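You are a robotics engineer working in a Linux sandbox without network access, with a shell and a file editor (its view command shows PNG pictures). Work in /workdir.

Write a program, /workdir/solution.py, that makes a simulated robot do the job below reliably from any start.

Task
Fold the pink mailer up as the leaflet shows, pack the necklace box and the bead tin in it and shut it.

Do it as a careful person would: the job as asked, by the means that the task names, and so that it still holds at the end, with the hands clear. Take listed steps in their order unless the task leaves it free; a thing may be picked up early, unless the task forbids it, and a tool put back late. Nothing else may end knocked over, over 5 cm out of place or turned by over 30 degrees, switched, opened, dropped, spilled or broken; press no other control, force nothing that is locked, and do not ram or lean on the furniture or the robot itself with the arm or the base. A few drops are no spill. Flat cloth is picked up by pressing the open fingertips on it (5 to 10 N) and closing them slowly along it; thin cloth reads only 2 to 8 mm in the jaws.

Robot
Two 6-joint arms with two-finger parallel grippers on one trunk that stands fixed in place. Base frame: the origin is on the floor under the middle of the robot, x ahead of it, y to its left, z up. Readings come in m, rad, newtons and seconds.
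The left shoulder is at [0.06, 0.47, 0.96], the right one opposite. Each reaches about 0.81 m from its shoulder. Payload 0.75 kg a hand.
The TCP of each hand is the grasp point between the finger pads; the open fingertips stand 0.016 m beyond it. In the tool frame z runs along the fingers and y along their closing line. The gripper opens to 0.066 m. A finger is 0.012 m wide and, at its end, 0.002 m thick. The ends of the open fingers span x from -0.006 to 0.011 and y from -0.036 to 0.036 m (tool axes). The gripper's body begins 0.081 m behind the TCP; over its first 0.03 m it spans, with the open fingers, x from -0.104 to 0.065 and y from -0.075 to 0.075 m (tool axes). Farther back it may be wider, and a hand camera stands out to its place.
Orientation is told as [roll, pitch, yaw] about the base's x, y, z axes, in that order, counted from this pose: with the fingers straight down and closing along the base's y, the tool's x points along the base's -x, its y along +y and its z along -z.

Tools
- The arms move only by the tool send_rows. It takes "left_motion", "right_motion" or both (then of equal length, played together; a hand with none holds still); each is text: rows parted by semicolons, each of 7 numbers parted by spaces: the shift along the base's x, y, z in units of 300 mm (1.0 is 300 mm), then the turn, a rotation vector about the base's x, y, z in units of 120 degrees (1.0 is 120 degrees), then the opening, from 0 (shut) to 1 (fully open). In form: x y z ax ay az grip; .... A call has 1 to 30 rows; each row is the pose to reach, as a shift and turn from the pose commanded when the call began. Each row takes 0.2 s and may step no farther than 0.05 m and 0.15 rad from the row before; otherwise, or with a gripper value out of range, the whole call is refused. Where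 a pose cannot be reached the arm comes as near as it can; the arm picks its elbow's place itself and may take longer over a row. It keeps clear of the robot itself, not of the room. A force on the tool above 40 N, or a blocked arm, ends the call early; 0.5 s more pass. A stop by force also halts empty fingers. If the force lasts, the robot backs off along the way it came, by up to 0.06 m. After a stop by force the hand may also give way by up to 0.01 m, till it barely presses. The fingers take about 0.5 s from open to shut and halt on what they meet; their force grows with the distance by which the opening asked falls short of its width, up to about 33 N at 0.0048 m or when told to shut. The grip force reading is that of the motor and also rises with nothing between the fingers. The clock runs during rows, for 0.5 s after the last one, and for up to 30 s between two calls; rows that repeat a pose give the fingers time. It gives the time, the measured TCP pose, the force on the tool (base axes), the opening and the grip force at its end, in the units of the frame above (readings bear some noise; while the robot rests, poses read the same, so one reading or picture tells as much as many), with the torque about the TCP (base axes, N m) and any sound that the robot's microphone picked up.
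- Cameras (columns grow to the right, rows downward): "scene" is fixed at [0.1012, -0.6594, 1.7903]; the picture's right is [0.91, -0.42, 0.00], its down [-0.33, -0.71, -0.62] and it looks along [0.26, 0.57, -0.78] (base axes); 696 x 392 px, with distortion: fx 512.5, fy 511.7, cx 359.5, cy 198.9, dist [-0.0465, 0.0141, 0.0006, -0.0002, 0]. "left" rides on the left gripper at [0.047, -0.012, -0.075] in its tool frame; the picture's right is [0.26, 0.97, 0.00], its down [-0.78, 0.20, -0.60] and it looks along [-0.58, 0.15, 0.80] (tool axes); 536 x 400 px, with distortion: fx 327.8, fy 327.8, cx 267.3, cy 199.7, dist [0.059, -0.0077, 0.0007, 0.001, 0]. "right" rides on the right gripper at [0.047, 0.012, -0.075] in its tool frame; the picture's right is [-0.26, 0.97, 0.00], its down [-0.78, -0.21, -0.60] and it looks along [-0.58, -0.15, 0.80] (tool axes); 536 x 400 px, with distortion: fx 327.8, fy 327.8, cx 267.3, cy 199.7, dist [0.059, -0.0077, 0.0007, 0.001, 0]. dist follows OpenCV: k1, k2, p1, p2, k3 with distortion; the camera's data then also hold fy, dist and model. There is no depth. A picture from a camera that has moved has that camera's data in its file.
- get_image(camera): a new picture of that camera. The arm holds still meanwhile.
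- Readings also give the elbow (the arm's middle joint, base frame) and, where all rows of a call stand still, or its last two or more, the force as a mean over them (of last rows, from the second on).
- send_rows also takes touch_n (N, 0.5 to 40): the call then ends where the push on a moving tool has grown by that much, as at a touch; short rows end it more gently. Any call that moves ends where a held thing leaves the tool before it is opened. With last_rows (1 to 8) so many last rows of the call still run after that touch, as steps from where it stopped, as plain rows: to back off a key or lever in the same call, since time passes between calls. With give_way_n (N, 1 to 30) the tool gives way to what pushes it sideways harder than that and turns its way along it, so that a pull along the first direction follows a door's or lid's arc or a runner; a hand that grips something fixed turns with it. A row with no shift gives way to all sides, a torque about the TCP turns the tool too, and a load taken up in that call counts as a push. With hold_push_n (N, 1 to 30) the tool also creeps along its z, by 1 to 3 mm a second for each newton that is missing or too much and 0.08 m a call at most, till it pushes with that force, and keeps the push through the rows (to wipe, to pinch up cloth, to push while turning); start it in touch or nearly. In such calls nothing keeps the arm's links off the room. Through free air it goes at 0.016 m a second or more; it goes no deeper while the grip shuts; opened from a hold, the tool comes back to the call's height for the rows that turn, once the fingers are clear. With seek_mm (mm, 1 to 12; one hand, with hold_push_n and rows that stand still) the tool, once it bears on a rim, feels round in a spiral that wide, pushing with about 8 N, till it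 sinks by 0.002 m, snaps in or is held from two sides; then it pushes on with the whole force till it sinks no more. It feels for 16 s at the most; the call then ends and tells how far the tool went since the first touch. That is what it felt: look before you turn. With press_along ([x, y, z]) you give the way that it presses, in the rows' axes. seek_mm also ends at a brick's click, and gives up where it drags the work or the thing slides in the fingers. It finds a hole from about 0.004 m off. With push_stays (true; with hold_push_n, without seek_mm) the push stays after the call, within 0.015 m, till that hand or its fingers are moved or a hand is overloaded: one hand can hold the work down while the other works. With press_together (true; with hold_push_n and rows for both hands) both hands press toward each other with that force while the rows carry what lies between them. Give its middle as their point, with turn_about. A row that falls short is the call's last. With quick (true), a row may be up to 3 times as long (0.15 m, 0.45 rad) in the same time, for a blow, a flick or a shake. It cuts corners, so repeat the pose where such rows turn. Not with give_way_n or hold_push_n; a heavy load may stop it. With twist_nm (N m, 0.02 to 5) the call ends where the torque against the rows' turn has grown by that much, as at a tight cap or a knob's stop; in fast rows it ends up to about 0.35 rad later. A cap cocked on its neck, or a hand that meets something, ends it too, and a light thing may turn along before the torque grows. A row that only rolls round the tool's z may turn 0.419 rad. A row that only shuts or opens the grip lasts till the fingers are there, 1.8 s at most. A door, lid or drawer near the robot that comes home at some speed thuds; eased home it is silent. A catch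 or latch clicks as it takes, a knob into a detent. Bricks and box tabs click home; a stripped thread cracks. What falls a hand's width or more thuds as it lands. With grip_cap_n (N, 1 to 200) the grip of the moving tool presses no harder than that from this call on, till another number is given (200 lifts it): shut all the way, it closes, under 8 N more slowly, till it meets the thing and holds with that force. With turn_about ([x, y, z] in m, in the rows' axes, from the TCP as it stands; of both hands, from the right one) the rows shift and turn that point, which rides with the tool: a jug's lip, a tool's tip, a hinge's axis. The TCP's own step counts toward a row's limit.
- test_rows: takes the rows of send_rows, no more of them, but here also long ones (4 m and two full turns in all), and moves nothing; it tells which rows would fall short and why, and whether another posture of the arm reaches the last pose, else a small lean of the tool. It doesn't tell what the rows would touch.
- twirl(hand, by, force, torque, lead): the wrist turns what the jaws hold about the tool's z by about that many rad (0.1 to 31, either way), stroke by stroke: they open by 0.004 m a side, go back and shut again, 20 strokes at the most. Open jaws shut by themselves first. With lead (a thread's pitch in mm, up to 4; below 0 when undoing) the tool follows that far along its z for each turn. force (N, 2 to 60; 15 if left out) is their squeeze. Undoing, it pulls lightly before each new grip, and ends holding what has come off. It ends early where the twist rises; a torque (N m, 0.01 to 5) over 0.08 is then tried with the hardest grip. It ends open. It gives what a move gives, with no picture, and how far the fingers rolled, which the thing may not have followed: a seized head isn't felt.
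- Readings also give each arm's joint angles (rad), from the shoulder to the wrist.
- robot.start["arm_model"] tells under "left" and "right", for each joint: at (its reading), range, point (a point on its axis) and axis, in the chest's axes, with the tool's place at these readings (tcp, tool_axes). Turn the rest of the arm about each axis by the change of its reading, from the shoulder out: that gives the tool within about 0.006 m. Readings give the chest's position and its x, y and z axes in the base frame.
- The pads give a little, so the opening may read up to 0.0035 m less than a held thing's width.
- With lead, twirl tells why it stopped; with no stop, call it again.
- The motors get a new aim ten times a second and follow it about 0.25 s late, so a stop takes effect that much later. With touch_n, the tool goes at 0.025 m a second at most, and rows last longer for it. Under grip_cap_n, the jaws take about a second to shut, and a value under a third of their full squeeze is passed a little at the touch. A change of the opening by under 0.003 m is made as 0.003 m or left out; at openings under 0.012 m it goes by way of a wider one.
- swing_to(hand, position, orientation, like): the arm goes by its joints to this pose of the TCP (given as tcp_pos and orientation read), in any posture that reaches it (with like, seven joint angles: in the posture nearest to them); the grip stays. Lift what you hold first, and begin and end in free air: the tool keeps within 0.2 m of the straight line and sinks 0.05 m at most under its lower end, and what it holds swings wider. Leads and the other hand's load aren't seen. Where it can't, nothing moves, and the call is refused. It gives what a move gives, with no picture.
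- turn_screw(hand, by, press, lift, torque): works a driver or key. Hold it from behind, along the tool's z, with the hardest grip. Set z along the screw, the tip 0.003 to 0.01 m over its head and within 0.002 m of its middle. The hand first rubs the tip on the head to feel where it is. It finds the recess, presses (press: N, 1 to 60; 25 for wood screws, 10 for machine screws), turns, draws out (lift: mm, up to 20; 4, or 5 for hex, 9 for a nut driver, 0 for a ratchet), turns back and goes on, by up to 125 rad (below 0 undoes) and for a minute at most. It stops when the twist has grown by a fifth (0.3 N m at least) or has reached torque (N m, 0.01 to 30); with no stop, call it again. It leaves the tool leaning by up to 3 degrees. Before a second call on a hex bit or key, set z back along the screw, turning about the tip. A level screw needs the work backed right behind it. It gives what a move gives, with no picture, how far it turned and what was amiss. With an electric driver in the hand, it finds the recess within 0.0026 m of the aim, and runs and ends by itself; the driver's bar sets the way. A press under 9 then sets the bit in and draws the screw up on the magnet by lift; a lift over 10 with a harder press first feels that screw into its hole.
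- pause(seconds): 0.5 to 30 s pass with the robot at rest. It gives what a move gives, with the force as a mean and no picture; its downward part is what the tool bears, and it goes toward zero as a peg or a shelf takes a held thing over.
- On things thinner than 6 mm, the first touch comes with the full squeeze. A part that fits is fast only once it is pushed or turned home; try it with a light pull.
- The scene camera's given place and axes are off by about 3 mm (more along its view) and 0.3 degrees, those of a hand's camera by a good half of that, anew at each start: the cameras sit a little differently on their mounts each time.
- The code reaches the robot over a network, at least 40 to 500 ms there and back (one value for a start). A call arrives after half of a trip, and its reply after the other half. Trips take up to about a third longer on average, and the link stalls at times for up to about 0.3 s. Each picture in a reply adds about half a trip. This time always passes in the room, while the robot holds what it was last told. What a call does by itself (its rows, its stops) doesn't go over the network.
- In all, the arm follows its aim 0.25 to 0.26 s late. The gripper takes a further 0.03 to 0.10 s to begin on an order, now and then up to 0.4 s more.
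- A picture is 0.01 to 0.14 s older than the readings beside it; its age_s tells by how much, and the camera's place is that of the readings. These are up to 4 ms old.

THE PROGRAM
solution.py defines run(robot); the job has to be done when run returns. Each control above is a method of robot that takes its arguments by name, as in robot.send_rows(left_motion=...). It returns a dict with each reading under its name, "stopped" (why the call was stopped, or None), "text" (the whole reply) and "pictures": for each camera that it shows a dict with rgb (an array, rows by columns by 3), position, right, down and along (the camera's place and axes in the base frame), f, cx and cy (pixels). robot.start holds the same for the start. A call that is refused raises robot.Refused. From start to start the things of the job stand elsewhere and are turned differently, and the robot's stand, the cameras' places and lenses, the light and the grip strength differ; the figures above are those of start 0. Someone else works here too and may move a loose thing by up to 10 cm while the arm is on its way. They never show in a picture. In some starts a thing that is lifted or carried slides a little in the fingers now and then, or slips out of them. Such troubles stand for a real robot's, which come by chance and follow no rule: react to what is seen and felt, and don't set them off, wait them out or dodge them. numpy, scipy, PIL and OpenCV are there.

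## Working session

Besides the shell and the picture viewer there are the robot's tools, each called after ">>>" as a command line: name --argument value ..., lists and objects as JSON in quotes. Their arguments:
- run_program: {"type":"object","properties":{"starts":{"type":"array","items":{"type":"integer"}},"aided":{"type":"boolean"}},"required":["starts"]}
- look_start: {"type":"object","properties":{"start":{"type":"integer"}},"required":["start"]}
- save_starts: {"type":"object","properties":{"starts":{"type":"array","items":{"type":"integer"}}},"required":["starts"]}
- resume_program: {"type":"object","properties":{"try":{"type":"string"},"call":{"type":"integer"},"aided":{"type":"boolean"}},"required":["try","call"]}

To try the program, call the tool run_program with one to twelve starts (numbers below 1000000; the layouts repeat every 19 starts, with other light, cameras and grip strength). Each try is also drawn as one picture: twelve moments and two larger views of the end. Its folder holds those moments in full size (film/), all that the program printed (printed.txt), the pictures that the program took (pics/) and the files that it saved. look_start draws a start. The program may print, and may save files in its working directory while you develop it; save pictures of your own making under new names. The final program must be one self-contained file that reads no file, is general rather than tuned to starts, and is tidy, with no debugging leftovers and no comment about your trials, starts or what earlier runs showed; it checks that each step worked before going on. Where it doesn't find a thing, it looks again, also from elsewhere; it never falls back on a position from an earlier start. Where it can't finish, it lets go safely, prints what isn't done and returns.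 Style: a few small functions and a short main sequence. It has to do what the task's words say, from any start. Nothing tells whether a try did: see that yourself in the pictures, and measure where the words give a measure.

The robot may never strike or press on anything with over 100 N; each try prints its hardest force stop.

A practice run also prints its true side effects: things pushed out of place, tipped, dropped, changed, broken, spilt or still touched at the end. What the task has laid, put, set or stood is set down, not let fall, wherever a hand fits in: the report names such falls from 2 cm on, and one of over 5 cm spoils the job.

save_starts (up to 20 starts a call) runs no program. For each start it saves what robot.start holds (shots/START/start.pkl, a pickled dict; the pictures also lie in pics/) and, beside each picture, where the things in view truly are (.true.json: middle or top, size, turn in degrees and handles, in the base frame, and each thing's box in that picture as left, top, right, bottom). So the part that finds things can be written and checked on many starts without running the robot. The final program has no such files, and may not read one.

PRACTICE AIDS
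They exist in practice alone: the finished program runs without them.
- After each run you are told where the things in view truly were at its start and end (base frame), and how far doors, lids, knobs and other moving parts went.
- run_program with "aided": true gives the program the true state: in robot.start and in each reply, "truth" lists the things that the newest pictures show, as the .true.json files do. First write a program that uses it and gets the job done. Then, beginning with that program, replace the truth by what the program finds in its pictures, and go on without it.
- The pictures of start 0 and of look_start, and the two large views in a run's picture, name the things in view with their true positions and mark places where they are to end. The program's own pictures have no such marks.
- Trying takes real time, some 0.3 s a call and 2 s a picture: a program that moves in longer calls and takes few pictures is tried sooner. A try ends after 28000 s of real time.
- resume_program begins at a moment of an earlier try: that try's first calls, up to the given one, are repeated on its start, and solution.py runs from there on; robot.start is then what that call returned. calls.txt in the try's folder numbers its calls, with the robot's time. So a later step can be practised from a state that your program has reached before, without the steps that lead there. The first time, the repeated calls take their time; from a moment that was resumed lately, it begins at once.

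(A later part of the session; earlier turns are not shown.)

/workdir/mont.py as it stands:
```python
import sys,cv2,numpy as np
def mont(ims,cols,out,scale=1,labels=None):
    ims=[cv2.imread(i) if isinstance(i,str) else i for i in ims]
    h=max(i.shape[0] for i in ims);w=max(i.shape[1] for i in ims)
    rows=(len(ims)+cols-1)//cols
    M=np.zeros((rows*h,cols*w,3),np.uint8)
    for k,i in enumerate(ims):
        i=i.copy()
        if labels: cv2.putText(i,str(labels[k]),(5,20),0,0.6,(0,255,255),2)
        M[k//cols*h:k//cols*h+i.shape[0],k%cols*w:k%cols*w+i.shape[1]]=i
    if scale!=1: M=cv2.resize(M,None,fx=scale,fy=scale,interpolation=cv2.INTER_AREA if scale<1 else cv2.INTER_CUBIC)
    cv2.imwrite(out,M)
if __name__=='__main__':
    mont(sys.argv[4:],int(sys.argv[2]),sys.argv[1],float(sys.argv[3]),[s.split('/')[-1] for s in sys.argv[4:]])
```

```bash
cd /workdir; ls -R runs | head -60; cut -c1-700 runs/002_start0/printed.txt | grep -v '^right\|^chest' | head -70; cat runs/002_start0/calls.txt
```

```text
runs:
002_start0

runs/002_start0:
calls.txt
film
film.png
pics
printed.txt
solution.py

runs/002_start0/film:
00_0s.png
01_0s.png
02_0s.png
03_5s.png
04_5s.png
05_5s.png
06_5s.png
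07_5s.png
08_5s.png
09_10s.png
10_10s.png
11_10s.png

runs/002_start0/pics:
000_left.json
000_left.png
000_right.json
000_right.png
000_scene.json
000_scene.png
002_left.json
002_left.png
004_left.json
004_left.png
007_left.json
007_left.png
009_left.json
009_left.png
/workdir/runs/002_start0 ['.link', 'solution.py', 'printed.txt', 'pics'] 3.13.15 (main, Aug  5 2026, 12:25:43) [GCC 15.3.0]
['Refused', 'start']
[{'name': 'pink mailer', 'centre': [0.366, 0.199, 0.741], 'size': [0.196, 0.123, 0.003], 'yaw': -75.0, 'tilt': 0, 'foot_top_z': [0.74, 0.743]}, {'name': 'necklace box', 'centre': [0.47, -0.211, 0.758], 'size': [0.05, 0.095, 0.02], 'yaw': -78.0, 'tilt': 0, 'foot_top_z': [0.748, 0.768]}, {'name': 'pink mailer inside', 'top': [0.37, 0.2, 0.743], 'size': [0.152, 0.096], 'yaw': -75.0}, {'name': 'bead tin', 'centre': [0.367, -0.226, 0.757], 'size': [0.052, 0.052, 0.018], 'yaw': 98.0, 'tilt': 0, 'foot_top_z': [0.748, 0.766]}, {'name': 'pink mailer back wall', 'centre': [0.456, 0.223, 0.741], 'moves': 'turns', 'axis': [0.26, -0.96, 0.0], 'pivot': [0.425, 0.215, 0.741], 'now': -0.0, 'shut_open': [90.
time: 1.3
left_tcp_pos: [0.5257, 0.2437, 0.9889]
left_orientation: [0.016, -0.419, 0.091]
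left_wrist_force: [-9.0, 6.5, -2.0]
left_ft_torque: [0.06, 0.16, -0.09]
left_finger_gap: 0.0661
left_gripper_force: 0.1
left_joint angles: [0.552, 0.342, 0.0, 1.4, -0.293, 1.086, 0.742]
left_elbow: [0.1941, 0.3878, 1.2231]
dict_keys(['stopped', 'text', 'time', 'left_tcp_pos', 'left_orientation', 'left_wrist_force', 'left_ft_torque', 'left_finger_gap', 'left_gripper_force', 'left_joint angles', 'left_elbow', 'right_tcp_pos', 'right_orientation', 'right_wrist_force', 'right_ft_torque', 'right_finger_gap', 'right_gripper_force', 'right_joint angles', 'right_elbow', 'chest position', 'chest axes', 'truth', 'pictures'])
taken 1.9220600128173828
dict_keys(['stopped', 'text', 'taken', 'truth', 'pictures'])
time: 3.3
left_tcp_pos: [0.5242, 0.151, 0.9874]
left_orientation: [0.017, -0.424, 0.084]
left_wrist_force: [-10.9, 9.3, -2.5]
left_ft_torque: [-0.04, 0.01, -0.16]
left_finger_gap: 0.0661
left_gripper_force: 0.0
left_joint angles: [0.71, 0.541, 0.0, 1.089, -0.328, 1.236, 0.862]
left_elbow: [0.2159, 0.336, 1.1871]
left joints allow a turn about the tool's z of: [3.84, -2.094]
dict_keys(['stopped', 'text', 'time', 'left_tcp_pos', 'left_orientation', 'left_wrist_force', 'left_ft_torque', 'left_finger_gap', 'left_gripper_force', 'left_joint angles', 'left_elbow', 'right_tcp_pos', 'right_orientation', 'right_wrist_force', 'right_ft_torque', 'right_finger_gap', 'right_gripper_force', 'right_joint angles', 'right_elbow', "left joints allow a turn about the tool's z of", 'chest position', 'chest axes', 'truth', 'pictures']) []
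taken 8.044613599777222
[{'name': 'pink mailer', 'centre': [0.366, 0.199, 0.741], 'size': [0.196, 0.123, 0.003], 'yaw': -75.0, 'tilt': 0, 'foot_top_z': [0.74, 0.743]}, {'name': 'necklace box', 'centre': [0.47, -0.211, 0.758], 'size': [0.05, 0.095, 0.02], 'yaw': -78.0, 'tilt': 0, 'foot_top_z': [0.748, 0.768]}, {'name': 'pink mailer inside', 'top': [0.37, 0.2, 0.743], 'size': [0.152, 0.096], 'yaw': -75.0}, {'name': 'bead tin', 'centre': [0.367, -0.226, 0.757], 'size': [0.052, 0.052, 0.018], 'yaw': 98.0, 'tilt': 0, 'foot_top_z': [0.748, 0.766]}, {'name': 'pink mailer lid', 'centre': [0.544, 0.248, 0.741], 'moves': 'turns', 'axis': [0.26, -0.96, 0.0], 'pivot': [0.486, 0.232, 0.741], 'now': -0.0, 'shut_open': [90.0, 0.0
{'stopped': None, 'text': 'left hand would fall short: row 2 (row 2: the arm is stretched; short by 0.819 m and 0.0 rad; no clear posture reaches the last pose from here)', 'left hand would fall short': 'row 2 (row 2: the arm is stretched; short by 0.819 m and 0.0 rad; no clear posture reaches the last pose from here)', 'truth': [{'name': 'pink mailer', 'centre': [0.366, 0.199, 0.741], 'size': [0.196, 0.123, 0.003], 'yaw': -75.0, 'tilt': 0, 'foot_top_z': [0.74, 0.743]}, {'name': 'necklace box', 'centre': [0.47, -0.211, 0.758], 'size': [0.05, 0.095, 0.02], 'yaw': -78.0, 'tilt': 0, 'foot_top_z': [0.748, 0.768]}, {'name': 'pink mailer inside', 'top': [0.37, 0.2, 0.743], 'size': [0.152, 0.096], 
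time: 10.1
left_tcp_pos: [0.5627, 0.2395, 1.0544]
left_orientation: [0.021, -0.412, 0.096]
left_wrist_force: [14.1, -8.2, 4.1]
left_mean force: [14.57, -8.42, 4.29]
left_ft_torque: [0.07, 0.11, 0.13]
left_finger_gap: 0.0661
left_gripper_force: 0.0
left_joint angles: [0.52, 0.476, 0.0, 0.965, -0.257, 1.375, 0.628]
left_elbow: [0.2262, 0.3751, 1.1989]
1 1.3 s swing_to
2 1.8 s get_image
3 3.3 s send_rows
4 3.6 s get_image
5 5.3 s send_rows
6 5.7 s get_image
7 7.2 s send_rows
8 7.6 s get_image
9 8.2 s test_rows
10 10.1 s pause
```

View /workdir/runs/002_start0/film.png

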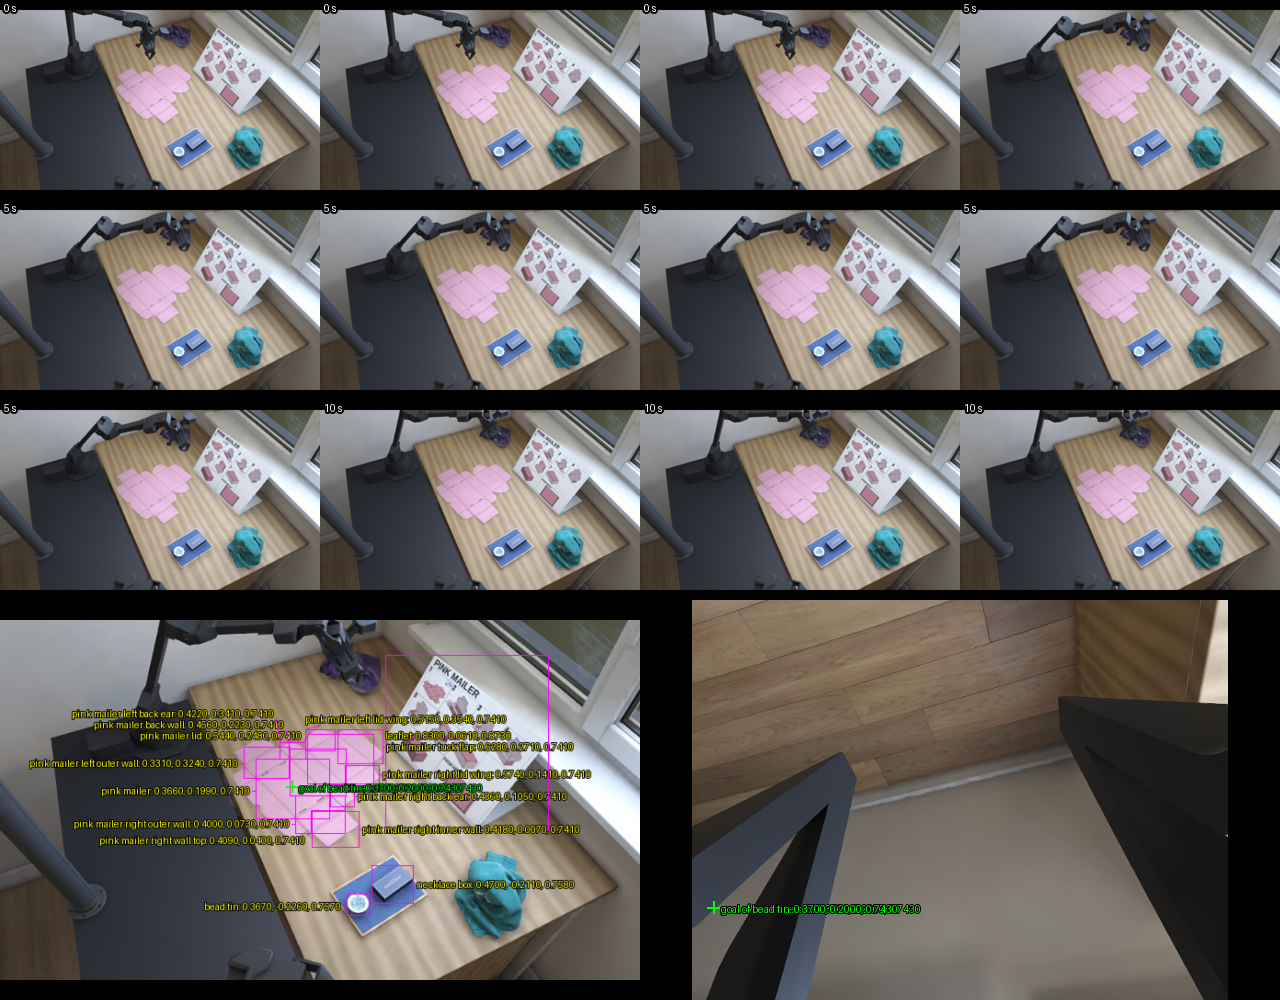

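```bash
cd /workdir; python3 -c "
from mont import *
mont([cv2.imread(f'runs/002_start0/pics/{i}_left.png')[::-1,::-1] for i in ('002','004','007','009')],2,'v/a.png',1.8)
"; python3 -c "
import cv2;print(cv2.imread('runs/002_start0/film/00_0s.png').shape)"
```

```text
(400, 640, 3)
```

View /workdir/v/a.png

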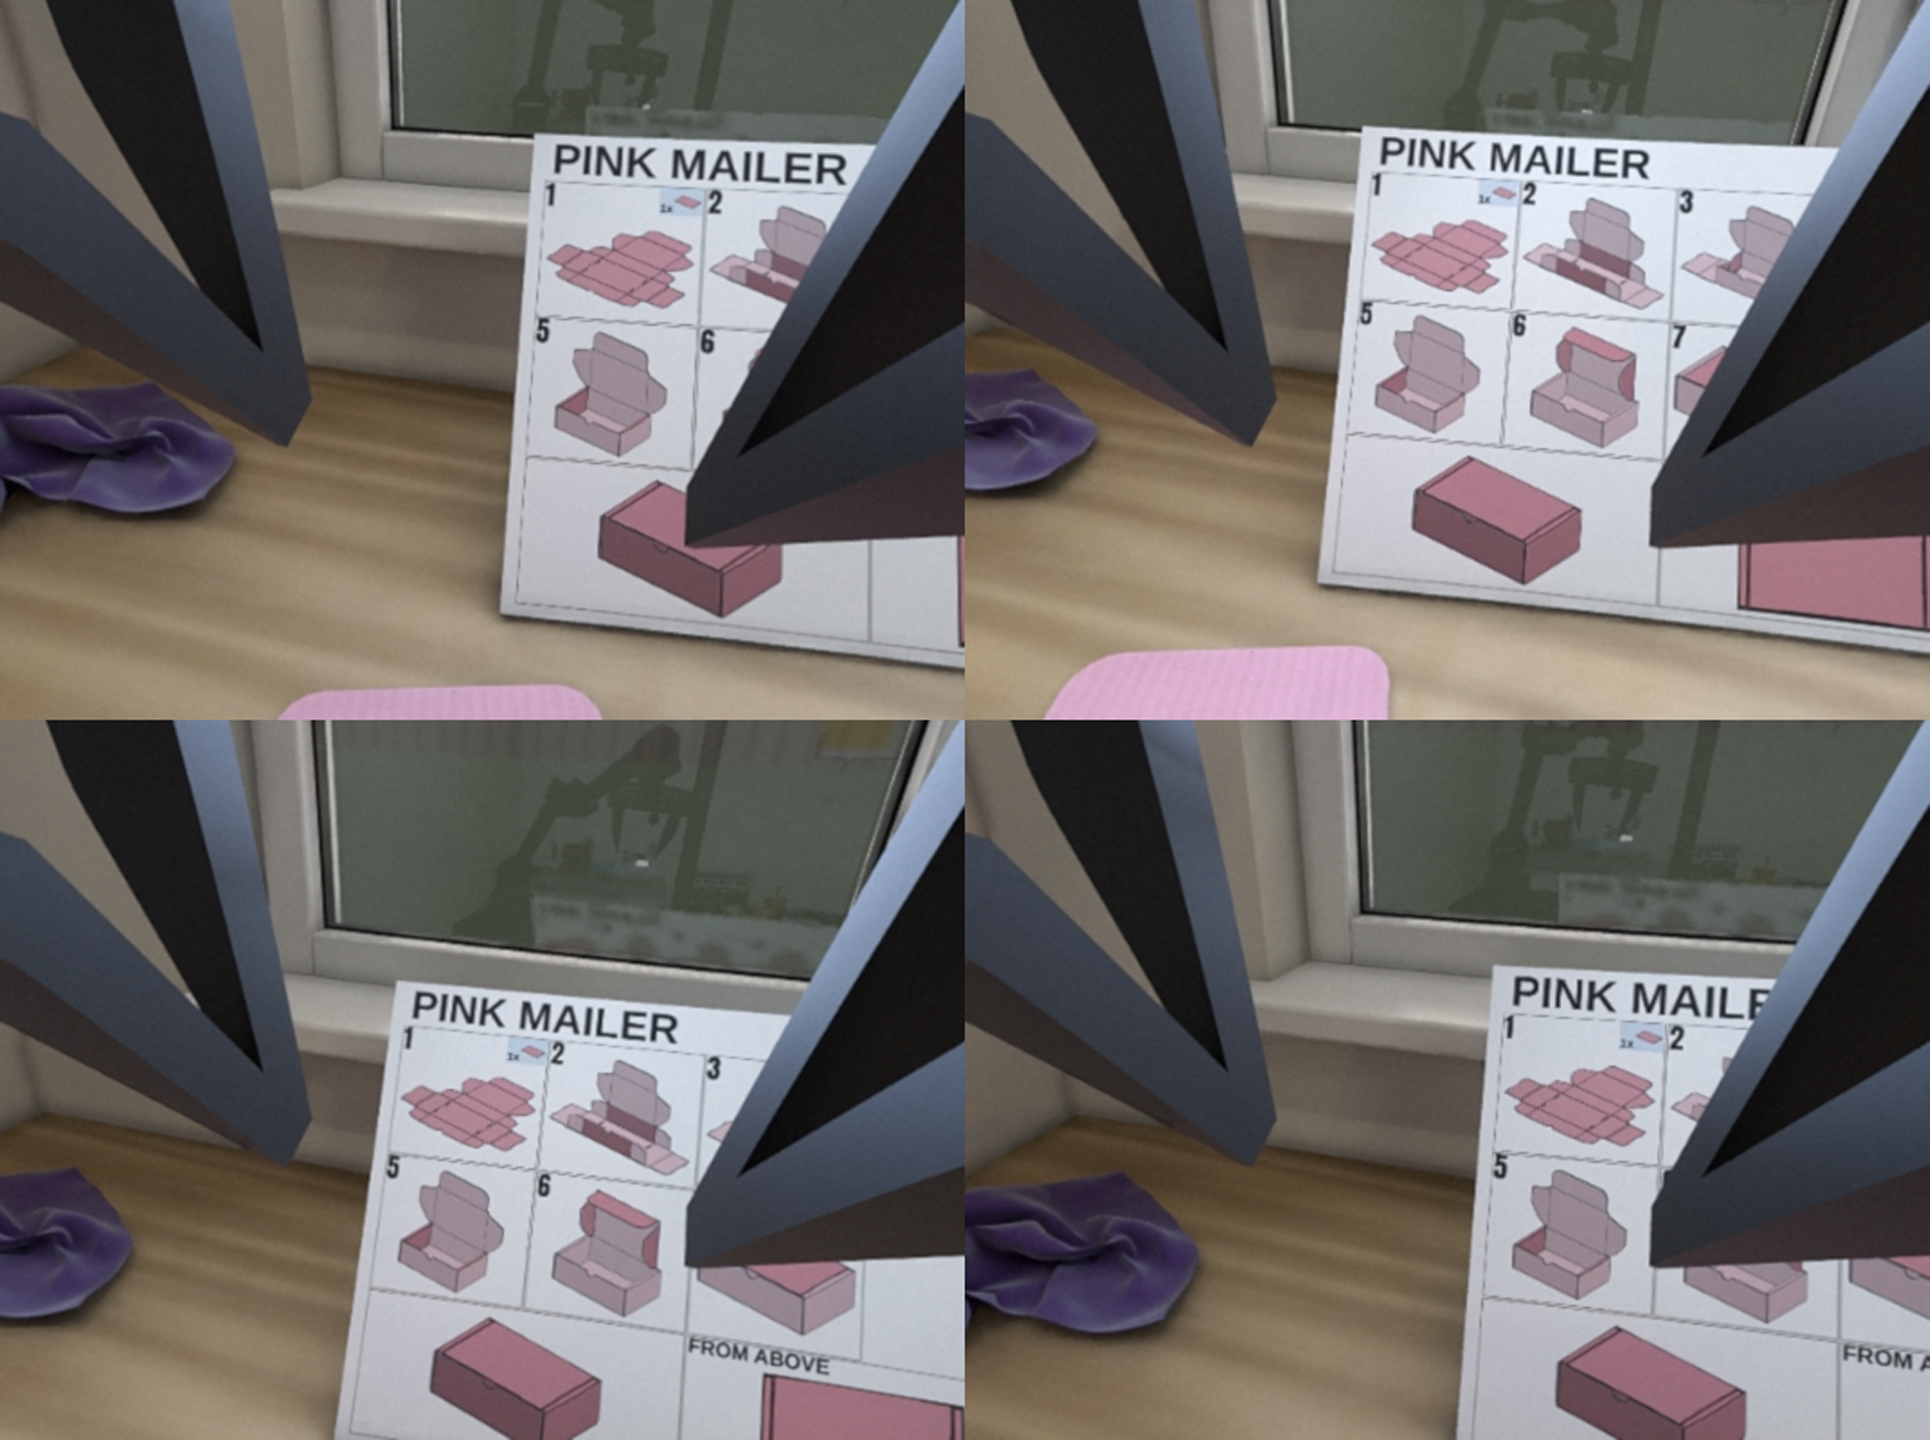

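```bash
cd /workdir
cat > rect.py <<'E'
import json,pickle,numpy as np,cv2
def proj(cam,P):
    R=np.array([cam['right'],cam['down'],cam['along']]);X=(P-np.array(cam['position']))@R.T
    x,y=X[...,0]/X[...,2],X[...,1]/X[...,2];k1,k2,p1,p2,k3=cam['dist'];r2=x*x+y*y;d=1+k1*r2+k2*r2*r2+k3*r2**3
    return np.stack([cam['f']*(x*d+2*p1*x*y+p2*(r2+2*x*x))+cam['cx'],cam['fy']*(y*d+p1*(r2+2*y*y)+2*p2*x*y)+cam['cy']],-1)
if __name__=='__main__':
    out=[]
    for s in (0,10):
        d=pickle.load(open(f'shots/{s}/start.pkl','rb'));cam=d['pictures']['scene']
        m=json.load(open(f'shots/{s}/pics/000_scene.true.json'))['things'][0];a=np.radians(m['yaw']+90)
        u,v=np.meshgrid(np.arange(.32,-.14,-.0005),np.arange(.25,-.25,-.0005),indexing='ij')
        P=np.stack([m['centre'][0]+u*np.cos(a)-v*np.sin(a),m['centre'][1]+u*np.sin(a)+v*np.cos(a),0*u+.7425],-1)
        p=proj(cam,P).astype('f4')
        im=cv2.remap(cam['rgb'][...,::-1].copy(),p[...,0],p[...,1],cv2.INTER_CUBIC)
        for t in range(-100,320,50): cv2.line(im,(0,int((320-t)*2)),(15,int((320-t)*2)),(0,0,0));cv2.putText(im,str(t),(15,int((320-t)*2)),0,.4,0)
        for t in range(-200,250,50): cv2.line(im,(int((250-t)*2),0),(int((250-t)*2),15),(0,0,0));cv2.putText(im,str(t),(int((250-t)*2),25),0,.4,0)
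        out.append(im)
    cv2.imwrite('v/a.png',np.hstack(out))
E
python3 rect.py
```

```text
(no output)
```

View /workdir/v/a.png

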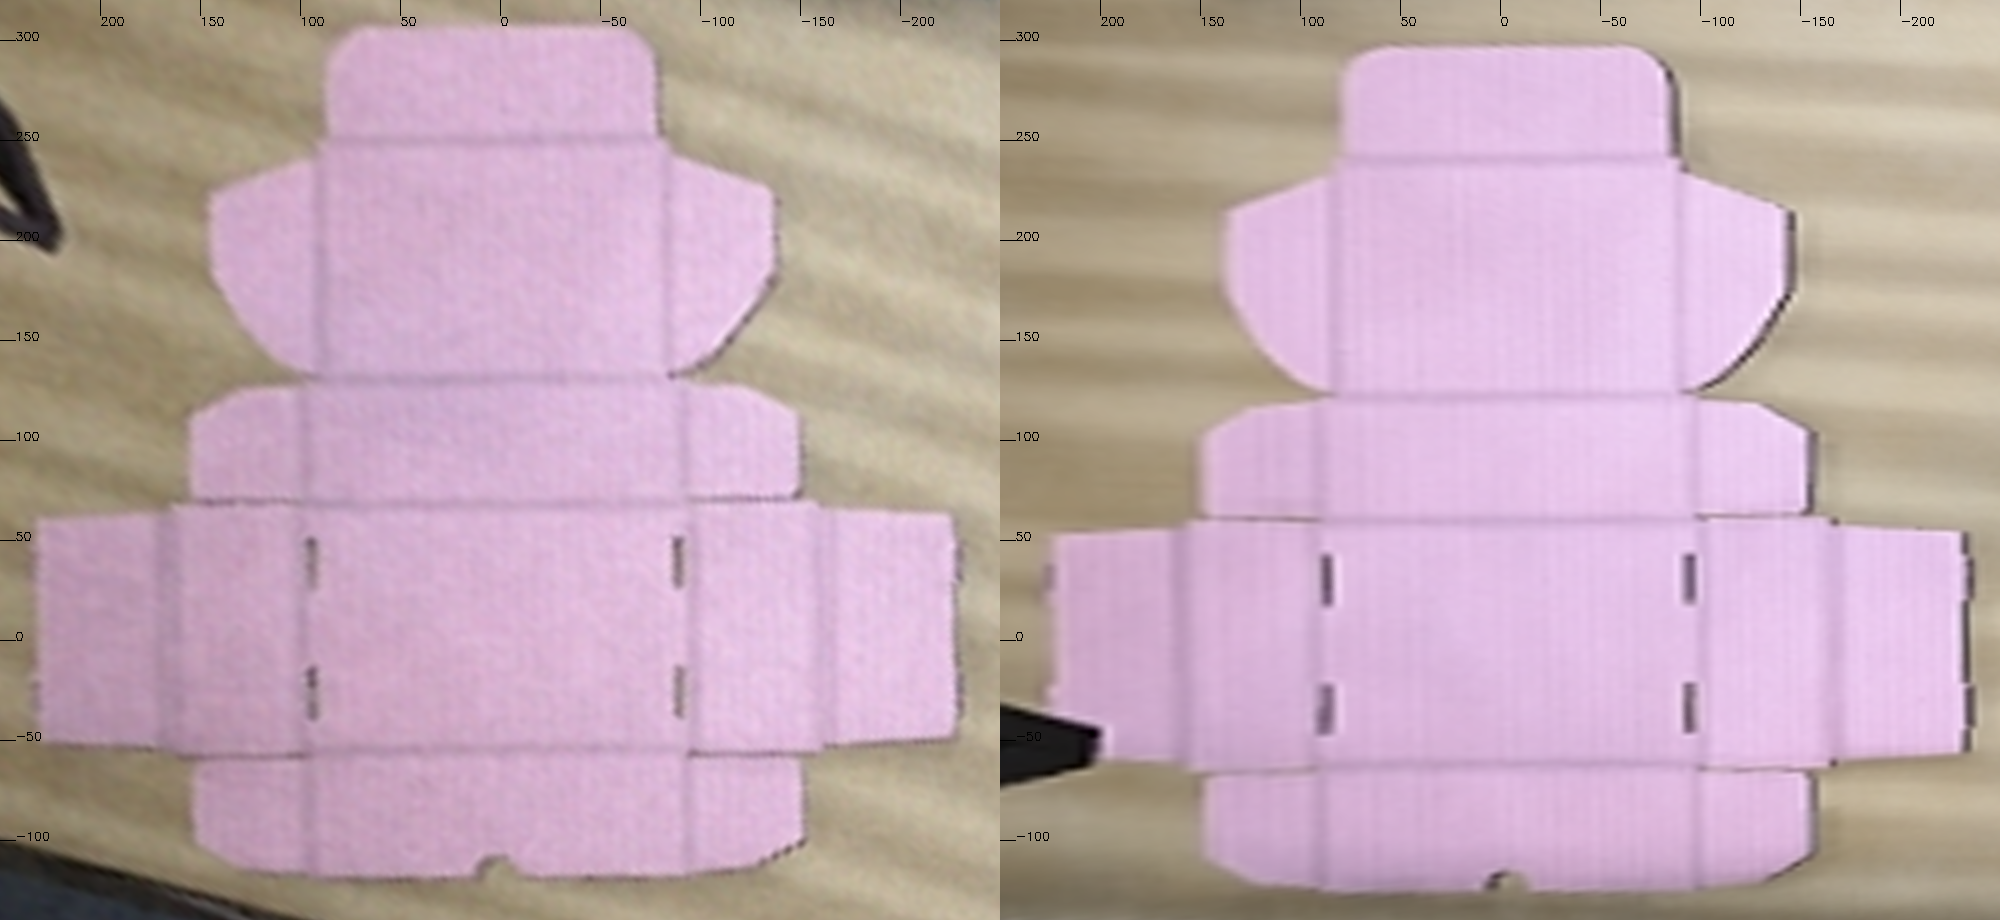

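```bash
cd /workdir; cat > kin.py <<'E'
import numpy as np
from scipy.spatial.transform import Rotation as Rot
np.set_printoptions(precision=4,suppress=True,linewidth=200)
R0=np.diag([-1.,1,-1])
def rv(v): return Rot.from_rotvec(v).as_matrix()
def logR(R): return Rot.from_matrix(R).as_rotvec()
def T_of(R=np.eye(3),p=(0,0,0)):
    T=np.eye(4);T[:3,:3]=R;T[:3,3]=p;return T
def inv(T): return T_of(T[:3,:3].T,-T[:3,:3].T@T[:3,3])
def ap(T,P): return np.asarray(P)@T[:3,:3].T+T[:3,3]
def rpy2R(o): return Rot.from_euler('xyz',o).as_matrix()@R0
def R2rpy(R): return Rot.from_matrix(R@R0.T).as_euler('xyz')
IDX=[0,1,3,4,5,6]
class Kin:
    def __init__(s,m,chest=(0,0,.96)):
        s.at=np.array(m['at'])[IDX];s.pt=np.array(m['point'])[IDX]+chest;s.ax=np.array(m['axis'])[IDX]
        s.ax/=np.linalg.norm(s.ax,axis=1)[:,None];s.rng=np.array(m['range'])[IDX]
        u,_,vt=np.linalg.svd(np.array(m['tool_axes']).T);s.T0=T_of(u@vt,np.array(m['tcp'])+chest)
    def fk(s,q,full=False):
        T=np.eye(4);A=[];P=[]
        for a,p,d in zip(s.ax,s.pt,np.asarray(q)-s.at):
            A.append(T[:3,:3]@a);P.append(ap(T,p));R=rv(a*d);T=T@T_of(R,p-R@p)
        T=T@s.T0
        return (T,np.array(A),np.array(P)) if full else T
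    def jac(s,q):
        T,A,P=s.fk(q,True);return T,np.vstack([np.cross(A,T[:3,3]-P).T,A.T])
    def ik(s,G,q,n=30):
        q=np.array(q,float)
        for _ in range(n):
            T,J=s.jac(q);e=np.r_[G[:3,3]-T[:3,3],logR(G[:3,:3]@T[:3,:3].T)]
            if np.abs(e).max()<2e-5: break
            d=np.linalg.solve(J.T@J+1e-5*np.eye(6),J.T@e);q=np.clip(q+d*min(1,.4/np.abs(d).max()),s.rng[:,0],s.rng[:,1])
        return q,np.abs(e).max()
E
python3 - <<'E'
import pickle
from kin import *
for s in (0,1,2):
  d=pickle.load(open(f'shots/{s}/start.pkl','rb'))
  for h in('left','right'):
    k=Kin(d['arm_model'][h]);T,A,P=k.fk(np.zeros(6),True)
    print(s,h);print(np.hstack([A,P]));print(T[:3])
E
cat > dev.py <<'E'
"""Recording wrapper: logs every call and reply of a try."""
import pickle,numpy as np
class Rec:
    def __init__(s,robot,n0=0):
        s.r=robot;s.start=robot.start;s.Refused=robot.Refused;s.n=n0;s.f=open('log.pkl','wb');s.last=robot.start
        pickle.dump(('start',{},robot.start),s.f)
    def __getattr__(s,name):
        def call(**kw):
            s.n+=1
            r=getattr(s.r,name)(**kw);s.last=r
            pickle.dump((name,kw,r),s.f);s.f.flush();return r
        return call
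def load(run):
    import glob
    f=open(glob.glob(f'/workdir/runs/{run}*/log.pkl')[0],'rb');L=[]
    while 1:
        try:L.append(pickle.load(f))
        except EOFError:return L
E
cat > solution.py <<'E'
import sys;sys.path.insert(0,'/workdir')
from kin import *
import dev,pickle
def tool(az,tilt,roll=0):
    return rv([0,0,az])@rv([0,-tilt,0])@rv([0,0,roll])@R0
def run(robot):
    robot=dev.Rec(robot)
    m=[t for t in robot.start['truth'] if t['name']=='pink mailer'][0];c=np.array(m['centre'])
    rng=np.random.default_rng(1);out=[]
    def go(h,cmd,p,R,g):
        rvv=logR(R@cmd[:3,:3].T);d=p-cmd[:3,3];n=int(max(np.linalg.norm(d)/.04,np.linalg.norm(rvv)/.14))+1
        rows=';'.join(' '.join(f'{x:.5f}' for x in [*(d*t/.3),*(rvv*t/np.radians(120)),g]) for t in np.arange(1,n+1)/n)
        r=robot.send_rows(**{h+'_motion':rows});return T_of(R,p),r
    for h,sy in(('left',.47),('right',-.47)):
        k=Kin(robot.start['arm_model'][h]);q=k.at
        p=np.array([.3,sy*.5 if h=='left' else -.1,.95]);R=tool(np.arctan2(p[1]-sy,.24),0)
        r=robot.swing_to(hand=h,position=list(p),orientation=list(R2rpy(R)));cmd=T_of(R,p)
        n=0
        while n<22:
            tgt=c+np.r_[rng.uniform(-.08,.12),rng.uniform(-.15,.12),0]
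            az=np.arctan2(tgt[1]-sy,tgt[0]-.06)
            R=tool(az+rng.uniform(-1,1),rng.uniform(-.5,.8),rng.uniform(-1.2,1.2))
            look=R@np.array([-.58,0,.8])
            if look[2]>-.6: continue
            p=tgt-look*rng.uniform(.16,.33)-R@np.array([.047,0,-.075])
            if p[2]<.81 or p[0]<.22 or p[0]>.55: continue
            q2,e=k.ik(T_of(R,p),np.array(r[h+'_joint angles'])[IDX])
            if e>1e-4 or abs(q2[3])>1.3 or q2[4]<.3 or q2[2]<.45: continue
            cmd,r=go(h,cmd,p,R,[1,0,.5,.25][n%4]);n+=1
            im=robot.get_image(camera=h)
            out.append((h,cmd,r,im['pictures'][h]))
            print(h,r['stopped'],np.array(r[h+'_joint angles'])[IDX]-q2,np.array(r[h+'_tcp_pos'])-p)
        p=np.array([.3,sy,1.0]);cmd,r=go(h,cmd,cmd[:3,3]+[0,0,.1],cmd[:3,:3],1);cmd,r=go(h,cmd,p,R0,1)
    pickle.dump(out,open('cal.pkl','wb'));print(' '*2000)
E
```

```text
0 left
[[ 0.      0.     -1.      0.06    0.47    0.9119]
 [ 0.0001  1.      0.      0.06    0.47    0.96  ]
 [ 0.0001  1.      0.      0.1196  0.4701  1.26  ]
 [-0.     -0.     -1.      0.1196  0.47    1.46  ]
 [ 0.0001  1.     -0.0001  0.1196  0.47    1.56  ]
 [-0.0001 -0.     -1.      0.1196  0.47    1.6648]]
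[[ 1.      0.0009 -0.0008  0.1195]
 [-0.0009  1.      0.      0.47  ]
 [ 0.0008 -0.      1.      1.7598]]
0 right
[[ 0.      0.      1.      0.06   -0.47    0.912 ]
 [ 0.0001  1.      0.      0.06   -0.47    0.96  ]
 [ 0.0001  1.      0.      0.1196 -0.47    1.26  ]
 [ 0.      0.0001  1.      0.1195 -0.47    1.46  ]
 [ 0.      1.     -0.0001  0.1195 -0.47    1.5599]
 [-0.0001 -0.      1.      0.1195 -0.4701  1.6646]]
[[ 1.     -0.0008 -0.0009  0.1193]
 [ 0.0008  1.     -0.     -0.47  ]
 [ 0.0009  0.      1.      1.7597]]
1 left
[[ 0.      0.     -1.      0.06    0.47    0.9119]
 [ 0.      1.      0.      0.06    0.47    0.96  ]
 [ 0.      1.     -0.      0.1196  0.47    1.26  ]
 [ 0.0001  0.     -1.      0.1195  0.47    1.46  ]
 [ 0.0001  1.     -0.      0.1195  0.47    1.56  ]
 [ 0.0001  0.     -1.      0.1196  0.47    1.6647]]
[[ 1.      0.0008 -0.0009  0.1195]
 [-0.0008  1.      0.      0.47  ]
 [ 0.0009 -0.      1.      1.7597]]
1 right
[[ 0.      0.      1.      0.06   -0.47    0.912 ]
 [ 0.      1.      0.      0.06   -0.47    0.96  ]
 [ 0.      1.      0.      0.1195 -0.47    1.26  ]
 [-0.0001  0.      1.      0.1195 -0.47    1.46  ]
 [ 0.      1.      0.      0.1195 -0.47    1.56  ]
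 [-0.0001  0.0001  1.      0.1195 -0.47    1.6647]]
[[ 1.     -0.0007 -0.0009  0.1194]
 [ 0.0007  1.      0.     -0.47  ]
 [ 0.0009 -0.      1.      1.7597]]
2 left
[[ 0.      0.     -1.      0.06    0.47    0.912 ]
 [-0.      1.      0.      0.06    0.47    0.96  ]
 [-0.      1.     -0.      0.1196  0.47    1.26  ]
 [ 0.     -0.     -1.      0.1196  0.47    1.46  ]
 [ 0.0001  1.     -0.      0.1196  0.47    1.56  ]
 [-0.0001 -0.     -1.      0.1197  0.47    1.6647]]
[[ 1.      0.0009 -0.0007  0.1196]
 [-0.0009  1.      0.      0.47  ]
 [ 0.0007 -0.      1.      1.7598]]
2 right
[[ 0.      0.      1.      0.06   -0.47    0.9119]
 [-0.      1.      0.      0.06   -0.47    0.96  ]
 [-0.      1.      0.      0.1196 -0.47    1.26  ]
 [ 0.0001  0.      1.      0.1197 -0.47    1.4601]
 [ 0.      1.     -0.      0.1196 -0.47    1.56  ]
 [ 0.0002 -0.      1.      0.1197 -0.4701  1.6647]]
[[ 1.     -0.0008 -0.0006  0.1197]
 [ 0.0008  1.     -0.     -0.47  ]
 [ 0.0006  0.      1.      1.7598]]
```

>>> run_program --starts '[0,10]' --aided true

```text
start 0: the program ran to its end; ended at 136 s after 94 calls; force stops 0; side effects: none; picture: runs/003_start0/film.png
truly, at the start (base frame, m): pink mailer middle [0.366, 0.199, 0.741], turned -75.0 degrees; necklace box middle [0.47, -0.211, 0.758], turned -78.0 degrees; pink mailer inside top [0.37, 0.2, 0.743], turned -75.0 degrees; bead tin middle [0.367, -0.226, 0.757], turned 98.0 degrees; pink mailer back wall middle [0.456, 0.223, 0.741], turned to -0.0 degrees (shut 90.0, open 0.0); pink mailer left back ear middle [0.422, 0.341, 0.741], turned to 0.0 degrees (shut 90.0, open 0.0); pink mailer left outer wall middle [0.331, 0.324, 0.741], turned to 0.0 degrees (shut 90.0, open 0.0); pink mailer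 lid middle [0.544, 0.248, 0.741], turned to -0.0 degrees (shut 90.0, open 0.0); pink mailer left lid wing middle [0.515, 0.354, 0.741], turned to 0.0 degrees (shut 90.0, open 0.0); pink mailer left wall top middle [0.322, 0.358, 0.741], turned to 0.0 degrees (shut 90.0, open 0.0); pink mailer left inner wall middle [0.313, 0.391, 0.741], turned to 0.0 degrees (shut 90.0, open 0.0); pink mailer front wall middle [0.276, 0.174, 0.741], turned to 0.0 degrees (shut 90.0, open 0.0); pink mailer right back ear middle [0.486, 0.105, 0.741], turned to 0.0 degrees (shut 90.0, open 0.0); pink mailer left front ear middle [0.245, 0.293, 0.741], turned to -0.0 degrees (shut 90.0, open 0.0); pink mailer right outer wall middle [0.4, 0.073, 0.741], turned to 0.0 degrees (shut 90.0, open 0.0); pink mailer right lid wing middle [0.574, 0.141, 0.741], turned to 0.0 degrees (shut 90.0, open 0.0)
truly, at the end (base frame, m): pink mailer middle [0.366, 0.199, 0.741], turned -75.0 degrees; necklace box middle [0.47, -0.211, 0.758], turned -78.0 degrees; pink mailer inside top [0.37, 0.2, 0.743], turned -75.0 degrees; bead tin middle [0.367, -0.226, 0.757], turned 98.0 degrees; pink mailer left inner wall middle [0.313, 0.391, 0.741], turned to 0.0 degrees (shut 90.0, open 0.0); pink mailer left wall top middle [0.322, 0.358, 0.741], turned to 0.0 degrees (shut 90.0, open 0.0); pink mailer left outer wall middle [0.331, 0.324, 0.741], turned to 0.0 degrees (shut 90.0, open 0.0); pink mailer left back ear middle [0.422, 0.341, 0.741], turned to 0.0 degrees (shut 90.0, open 0.0); pink mailer left front ear middle [0.245, 0.293, 0.741], turned to -0.0 degrees (shut 90.0, open 0.0); pink mailer left lid wing middle [0.515, 0.354, 0.741], turned to 0.0 degrees (shut 90.0, open 0.0); blue bead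 board middle [0.43, -0.217, 0.744], turned -82.0 degrees; pink mailer back wall middle [0.456, 0.223, 0.741], turned to -0.0 degrees (shut 90.0, open 0.0); pink mailer front wall middle [0.276, 0.174, 0.741], turned to 0.0 degrees (shut 90.0, open 0.0); pink mailer lid middle [0.544, 0.248, 0.741], turned to -0.0 degrees (shut 90.0, open 0.0)
truly, parts that move: pink mailer back wall turns from 90 (shut) to 0 (open) degrees: -0 at the start, -0 to -0 on the way, -0 at the end; pink mailer left back ear turns from 90 (shut) to 0 (open) degrees: 0 at the start, 0 to 0 on the way, 0 at the end; pink mailer left outer wall turns from 90 (shut) to 0 (open) degrees: 0 at the start, 0 to 0 on the way, 0 at the end; pink mailer lid turns from 90 (shut) to 0 (open) degrees: -0 at the start, -0 to -0 on the way, -0 at the end; pink mailer left lid wing turns from 90 (shut) to 0 (open) degrees: 0 at the start, 0 to 0 on the way, 0 at the end; pink mailer left wall top turns from 90 (shut) to 0 (open) degrees: 0 at the start, 0 to 0 on the way, 0 at the end; pink mailer left inner wall turns from 90 (shut) to 0 (open) degrees: 0 at the start, 0 to 0 on the way, 0 at the end; pink mailer front wall turns from 90 (shut) to 0 (open) degrees: 0 at the start, 0 to 0 on the way, 0 at the end
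0354 -0.0005  0.0061  0.0068 -0.0097] [-0.0014 -0.0043 -0.0183]
right None [ 0.0053  0.0234  0.0096 -0.0037 -0.0079  0.0135] [-0.0036 -0.002  -0.0139]
right None [ 0.0006  0.0086  0.0238  0.0041 -0.0035  0.0004] [-0.0057 -0.0047 -0.0128]
right None [ 0.0028  0.0153  0.0102 -0.0032  0.0026 -0.0056] [-0.0039 -0.0038 -0.012 ]
right None [ 0.0004  0.0329  0.0245  0.0009 -0.0069 -0.0062] [-0.0025 -0.0058 -0.0237]
right None [-0.0027  0.0106 -0.0006  0.0051  0.0109 -0.0093] [-0.0005 -0.0027 -0.0063]

start 10: the program ran to its end; ended at 137 s after 94 calls; force stops 0; side effects: none; picture: runs/003_start10/film.png
truly, at the start (base frame, m): pink mailer middle [0.315, 0.112, 0.741], turned -89.0 degrees; necklace box middle [0.33, -0.316, 0.758], turned 129.0 degrees; pink mailer inside top [0.319, 0.112, 0.743], turned -89.0 degrees; bead tin middle [0.415, -0.257, 0.757], turned -55.0 degrees; pink mailer front wall middle [0.222, 0.11, 0.741], turned to 0.0 degrees (shut 90.0, open 0.0); pink mailer right outer wall middle [0.317, -0.018, 0.741], turned to 0.0 degrees (shut 90.0, open 0.0); pink mailer right front ear middle [0.226, -0.012, 0.741], turned to -0.0 degrees (shut 90.0, open 0.0); pink mailer right wall top middle [0.318, -0.052, 0.741], turned to 0.0 degrees (shut 90.0, open 0.0); pink mailer right inner wall middle [0.319, -0.087, 0.741], turned to 0.0 degrees (shut 90.0, open 0.0); pink mailer back wall middle [0.408, 0.114, 0.741], turned to -0.0 degrees (shut 90.0, open 0.0); pink mailer right back ear middle [0.409, -0.008, 0.741], turned to 0.0 degrees (shut 90.0, open 0.0); blue bead board middle [0.362, -0.294, 0.744], turned 125.0 degrees; pink mailer left front ear middle [0.22, 0.233, 0.741], turned to -0.0 degrees (shut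 90.0, open 0.0); pink mailer left outer wall middle [0.312, 0.242, 0.741], turned to 0.0 degrees (shut 90.0, open 0.0); pink mailer left back ear middle [0.404, 0.237, 0.741], turned to 0.0 degrees (shut 90.0, open 0.0); pink mailer left wall top middle [0.311, 0.277, 0.741], turned to 0.0 degrees (shut 90.0, open 0.0)
truly, at the end (base frame, m): pink mailer middle [0.315, 0.112, 0.741], turned -89.0 degrees; necklace box middle [0.33, -0.316, 0.758], turned 129.0 degrees; pink mailer inside top [0.319, 0.112, 0.743], turned -89.0 degrees; bead tin middle [0.415, -0.257, 0.757], turned -55.0 degrees; blue bead board middle [0.362, -0.294, 0.744], turned 125.0 degrees; pink mailer left inner wall middle [0.31, 0.311, 0.741], turned to 0.0 degrees (shut 90.0, open 0.0); pink mailer left wall top middle [0.311, 0.277, 0.741], turned to 0.0 degrees (shut 90.0, open 0.0); pink mailer left outer wall middle [0.312, 0.242, 0.741], turned to 0.0 degrees (shut 90.0, open 0.0); pink mailer left front ear middle [0.22, 0.233, 0.741], turned to -0.0 degrees (shut 90.0, open 0.0); pink mailer left back ear middle [0.404, 0.237, 0.741], turned to 0.0 degrees (shut 90.0, open 0.0); teal t-shirt middle [0.63, -0.387, 0.772], its own corners (two of the hem, then the upper outer ends) [[0.634, -0.466, 0.741], [0.626, -0.394, 0.741], [0.728, -0.338, 0.741], [0.553, -0.442, 0.741]], the middle of its top edge [0.652, -0.303, 0.745], 20% lying open; pink mailer left lid wing middle [0.498, 0.227, 0.741], turned to 0.0 degrees (shut 90.0, open 0.0); pink mailer right inner wall middle [0.319, -0.087, 0.741], turned to 0.0 degrees (shut 90.0, open 0.0); pink mailer front wall middle [0.222, 0.11, 0.741], turned to 0.0 degrees (shut 90.0, open 0.0); pink mailer back wall middle [0.408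, 0.114, 0.741], turned to -0.0 degrees (shut 90.0, open 0.0)
truly, parts that move: pink mailer front wall turns from 90 (shut) to 0 (open) degrees: 0 at the start, 0 to 0 on the way, 0 at the end; pink mailer right outer wall turns from 90 (shut) to 0 (open) degrees: 0 at the start, 0 to 0 on the way, 0 at the end; pink mailer right front ear turns from 90 (shut) to 0 (open) degrees: -0 at the start, -0 to -0 on the way, -0 at the end; pink mailer right wall top turns from 90 (shut) to 0 (open) degrees: 0 at the start, 0 to 0 on the way, 0 at the end; pink mailer right inner wall turns from 90 (shut) to 0 (open) degrees: 0 at the start, 0 to 0 on the way, 0 at the end; pink mailer back wall turns from 90 (shut) to 0 (open) degrees: -0 at the start, -0 to -0 on the way, -0 at the end; pink mailer right back ear turns from 90 (shut) to 0 (open) degrees: 0 at the start, 0 to 0 on the way, 0 at the end; pink mailer left front ear turns from 90 (shut) to 0 (open) degrees: -0 at the start, -0 to -0 on the way, -0 at the end
0231 -0.0257  0.0093  0.0702  0.0644] [-0.0028 -0.0083 -0.0043]
right None [-0.015   0.0206 -0.036   0.0098  0.0741  0.0656] [ 0.0019 -0.0054  0.0027]
right None [-0.0041  0.007  -0.021   0.0068  0.0616  0.0638] [-0.003  -0.0064  0.0059]
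right None [ 0.0075 -0.0103 -0.0027 -0.0585  0.046   0.1284] [-0.0043 -0.0078  0.0025]
right None [-0.0058  0.018  -0.0317 -0.025   0.0795  0.0854] [-0.0006 -0.008  -0.0026]
right None [-0.0158  0.0415 -0.0785  0.0235  0.0849  0.0806] [ 0.0012 -0.007   0.0022]
```

```bash
cd /workdir; cut -c1-100 runs/003_start0/printed.txt | sed -n '1,8p;23,28p';echo; cut -c1-100 runs/003_start10/printed.txt | sed -n '1,5p;23,34p'; python3 - <<'E'
import dev,pickle
from mont import *
L=dev.load('003_start10')
for n,kw,r in L:
    ex=[l for l in r['text'].split('\n') if not any(l.startswith(a) for a in('time','left_','right_','chest','taken','left joints','right joints'))]
    if ex: print(n,ex)
o=pickle.load(open('runs/003_start0/cal.pkl','rb'))
mont([x[3]['rgb'][...,::-1] for x in o[:8]+o[22:26]],4,'v/a.png',.9)
E
```

```text
left None [ 0.001  -0.001   0.0085 -0.0007 -0.0041  0.0051] [-0.0027 -0.     -0.0024]
left None [-0.0059  0.0022  0.0189 -0.005   0.0001 -0.01  ] [-0.0027  0.0078 -0.0051]
left None [-0.0071  0.0211  0.0051  0.0009 -0.0024  0.0047] [-0.0003  0.0044 -0.0084]
left None [ 0.0045  0.0138  0.009  -0.0047  0.0007 -0.0053] [-0.0037  0.0012 -0.0078]
left None [ 0.0001  0.0259  0.0196  0.0027 -0.0073 -0.0157] [-0.0042  0.0039 -0.0164]
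left None [ 0.0048  0.0236  0.0132 -0.0024 -0.0046  0.0075] [-0.0043  0.0002 -0.0147]
left None [ 0.0015  0.0299  0.0074  0.0042 -0.0005  0.0054] [-0.0046 -0.0004 -0.0145]
left None [-0.0022  0.024   0.0015 -0.0011 -0.0058 -0.0077] [ 0.0002  0.0008 -0.0082]
right None [-0.0022  0.003   0.0208 -0.0012  0.004   0.0066] [-0.002  -0.0084 -0.0084]
right None [-0.0014  0.0313  0.004   0.0026 -0.0018 -0.0007] [-0.0027 -0.0059 -0.0171]
right None [-0.002   0.0057  0.0231 -0.0062 -0.0055  0.0033] [-0.0023 -0.0057 -0.0103]
right None [-0.0038  0.0268  0.0134  0.0014 -0.0121 -0.0107] [ 0.     -0.0035 -0.0164]
right None [-0.0002 -0.0096  0.0541 -0.0104 -0.0293  0.0027] [-0.0008 -0.0049 -0.0099]
right None [ 0.0006  0.0049  0.0319  0.0088 -0.0015 -0.0107] [-0.0045 -0.0063 -0.014 ]

left None [ 0.0049  0.0058 -0.0017 -0.005   0.0038  0.0113] [-0.0013 -0.0008 -0.0016]
left None [-0.0046  0.0071  0.0248 -0.0009 -0.0075 -0.0097] [-0.0029  0.0081 -0.009 ]
left None [ 0.0019  0.0068  0.0215 -0.0074 -0.0089 -0.0078] [-0.0036  0.0037 -0.0088]
left None [ 0.001   0.0098  0.0205  0.0002 -0.0078 -0.0094] [-0.0028  0.0035 -0.0102]
left None [ 0.0055  0.0088  0.0179 -0.0029 -0.0018  0.0089] [-0.0044  0.0013 -0.0089]
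right None [-0.0181 -0.0074 -0.0447  0.0403  0.082  -0.0147] [0.006  0.0002 0.0106]
right None [-0.0109  0.0401 -0.0811 -0.0098  0.0922  0.0502] [ 0.0034 -0.0069 -0.0009]
right None [-0.0108  0.0605 -0.0888 -0.0031  0.0849  0.0449] [ 0.0071 -0.0004 -0.0028]
right None [-0.0205  0.0397 -0.0631  0.0124  0.0813  0.0139] [ 0.0064 -0.0029 -0.0004]
right None [-0.0192  0.0161 -0.0369  0.0202  0.0612  0.0103] [ 0.0052 -0.006   0.0016]
right None [-0.0134  0.0439 -0.0615  0.023   0.0817  0.0147] [ 0.0037 -0.0038 -0.0084]
right None [-0.0043  0.0193 -0.0512 -0.0134  0.0753  0.0462] [ 0.003  -0.0039  0.0046]
right None [-0.0152  0.04   -0.0864  0.0001  0.0959  0.0215] [ 0.0064 -0.0062  0.0029]
right None [ 0.005   0.1165 -0.2428 -0.035   0.1699  0.1026] [ 0.0012 -0.0044  0.001 ]
right None [-0.0178  0.0497 -0.064   0.0239  0.075   0.0386] [ 0.0024 -0.0072 -0.0089]
right None [-0.0041  0.0402 -0.0545 -0.      0.0725  0.0788] [ 0.0006 -0.0008 -0.0006]
right None [ 0.0012  0.1115 -0.2264 -0.0039  0.1761  0.074 ] [-0.0037 -0.005   0.0023]
send_rows ["right hand out of reach, approached as far as the arm can: row 4 (row 4: the arm would meet the robot's body; short by 0.015 m and 0.052 rad)"]
send_rows ['right hand out of reach, approached as far as the arm can: row 5 (row 5: joint 2 at its end (1 is at the shoulder); short by 0.005 m and 0.017 rad)']
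send_rows ['right hand out of reach, approached as far as the arm can: row 6 (row 6: joint 2 at its end (1 is at the shoulder); short by 0.004 m and 0.017 rad)']
send_rows ['right hand out of reach, approached as far as the arm can: row 2 (row 2: the arm is stretched; short by 0.035 m and 0.0 rad)']
```

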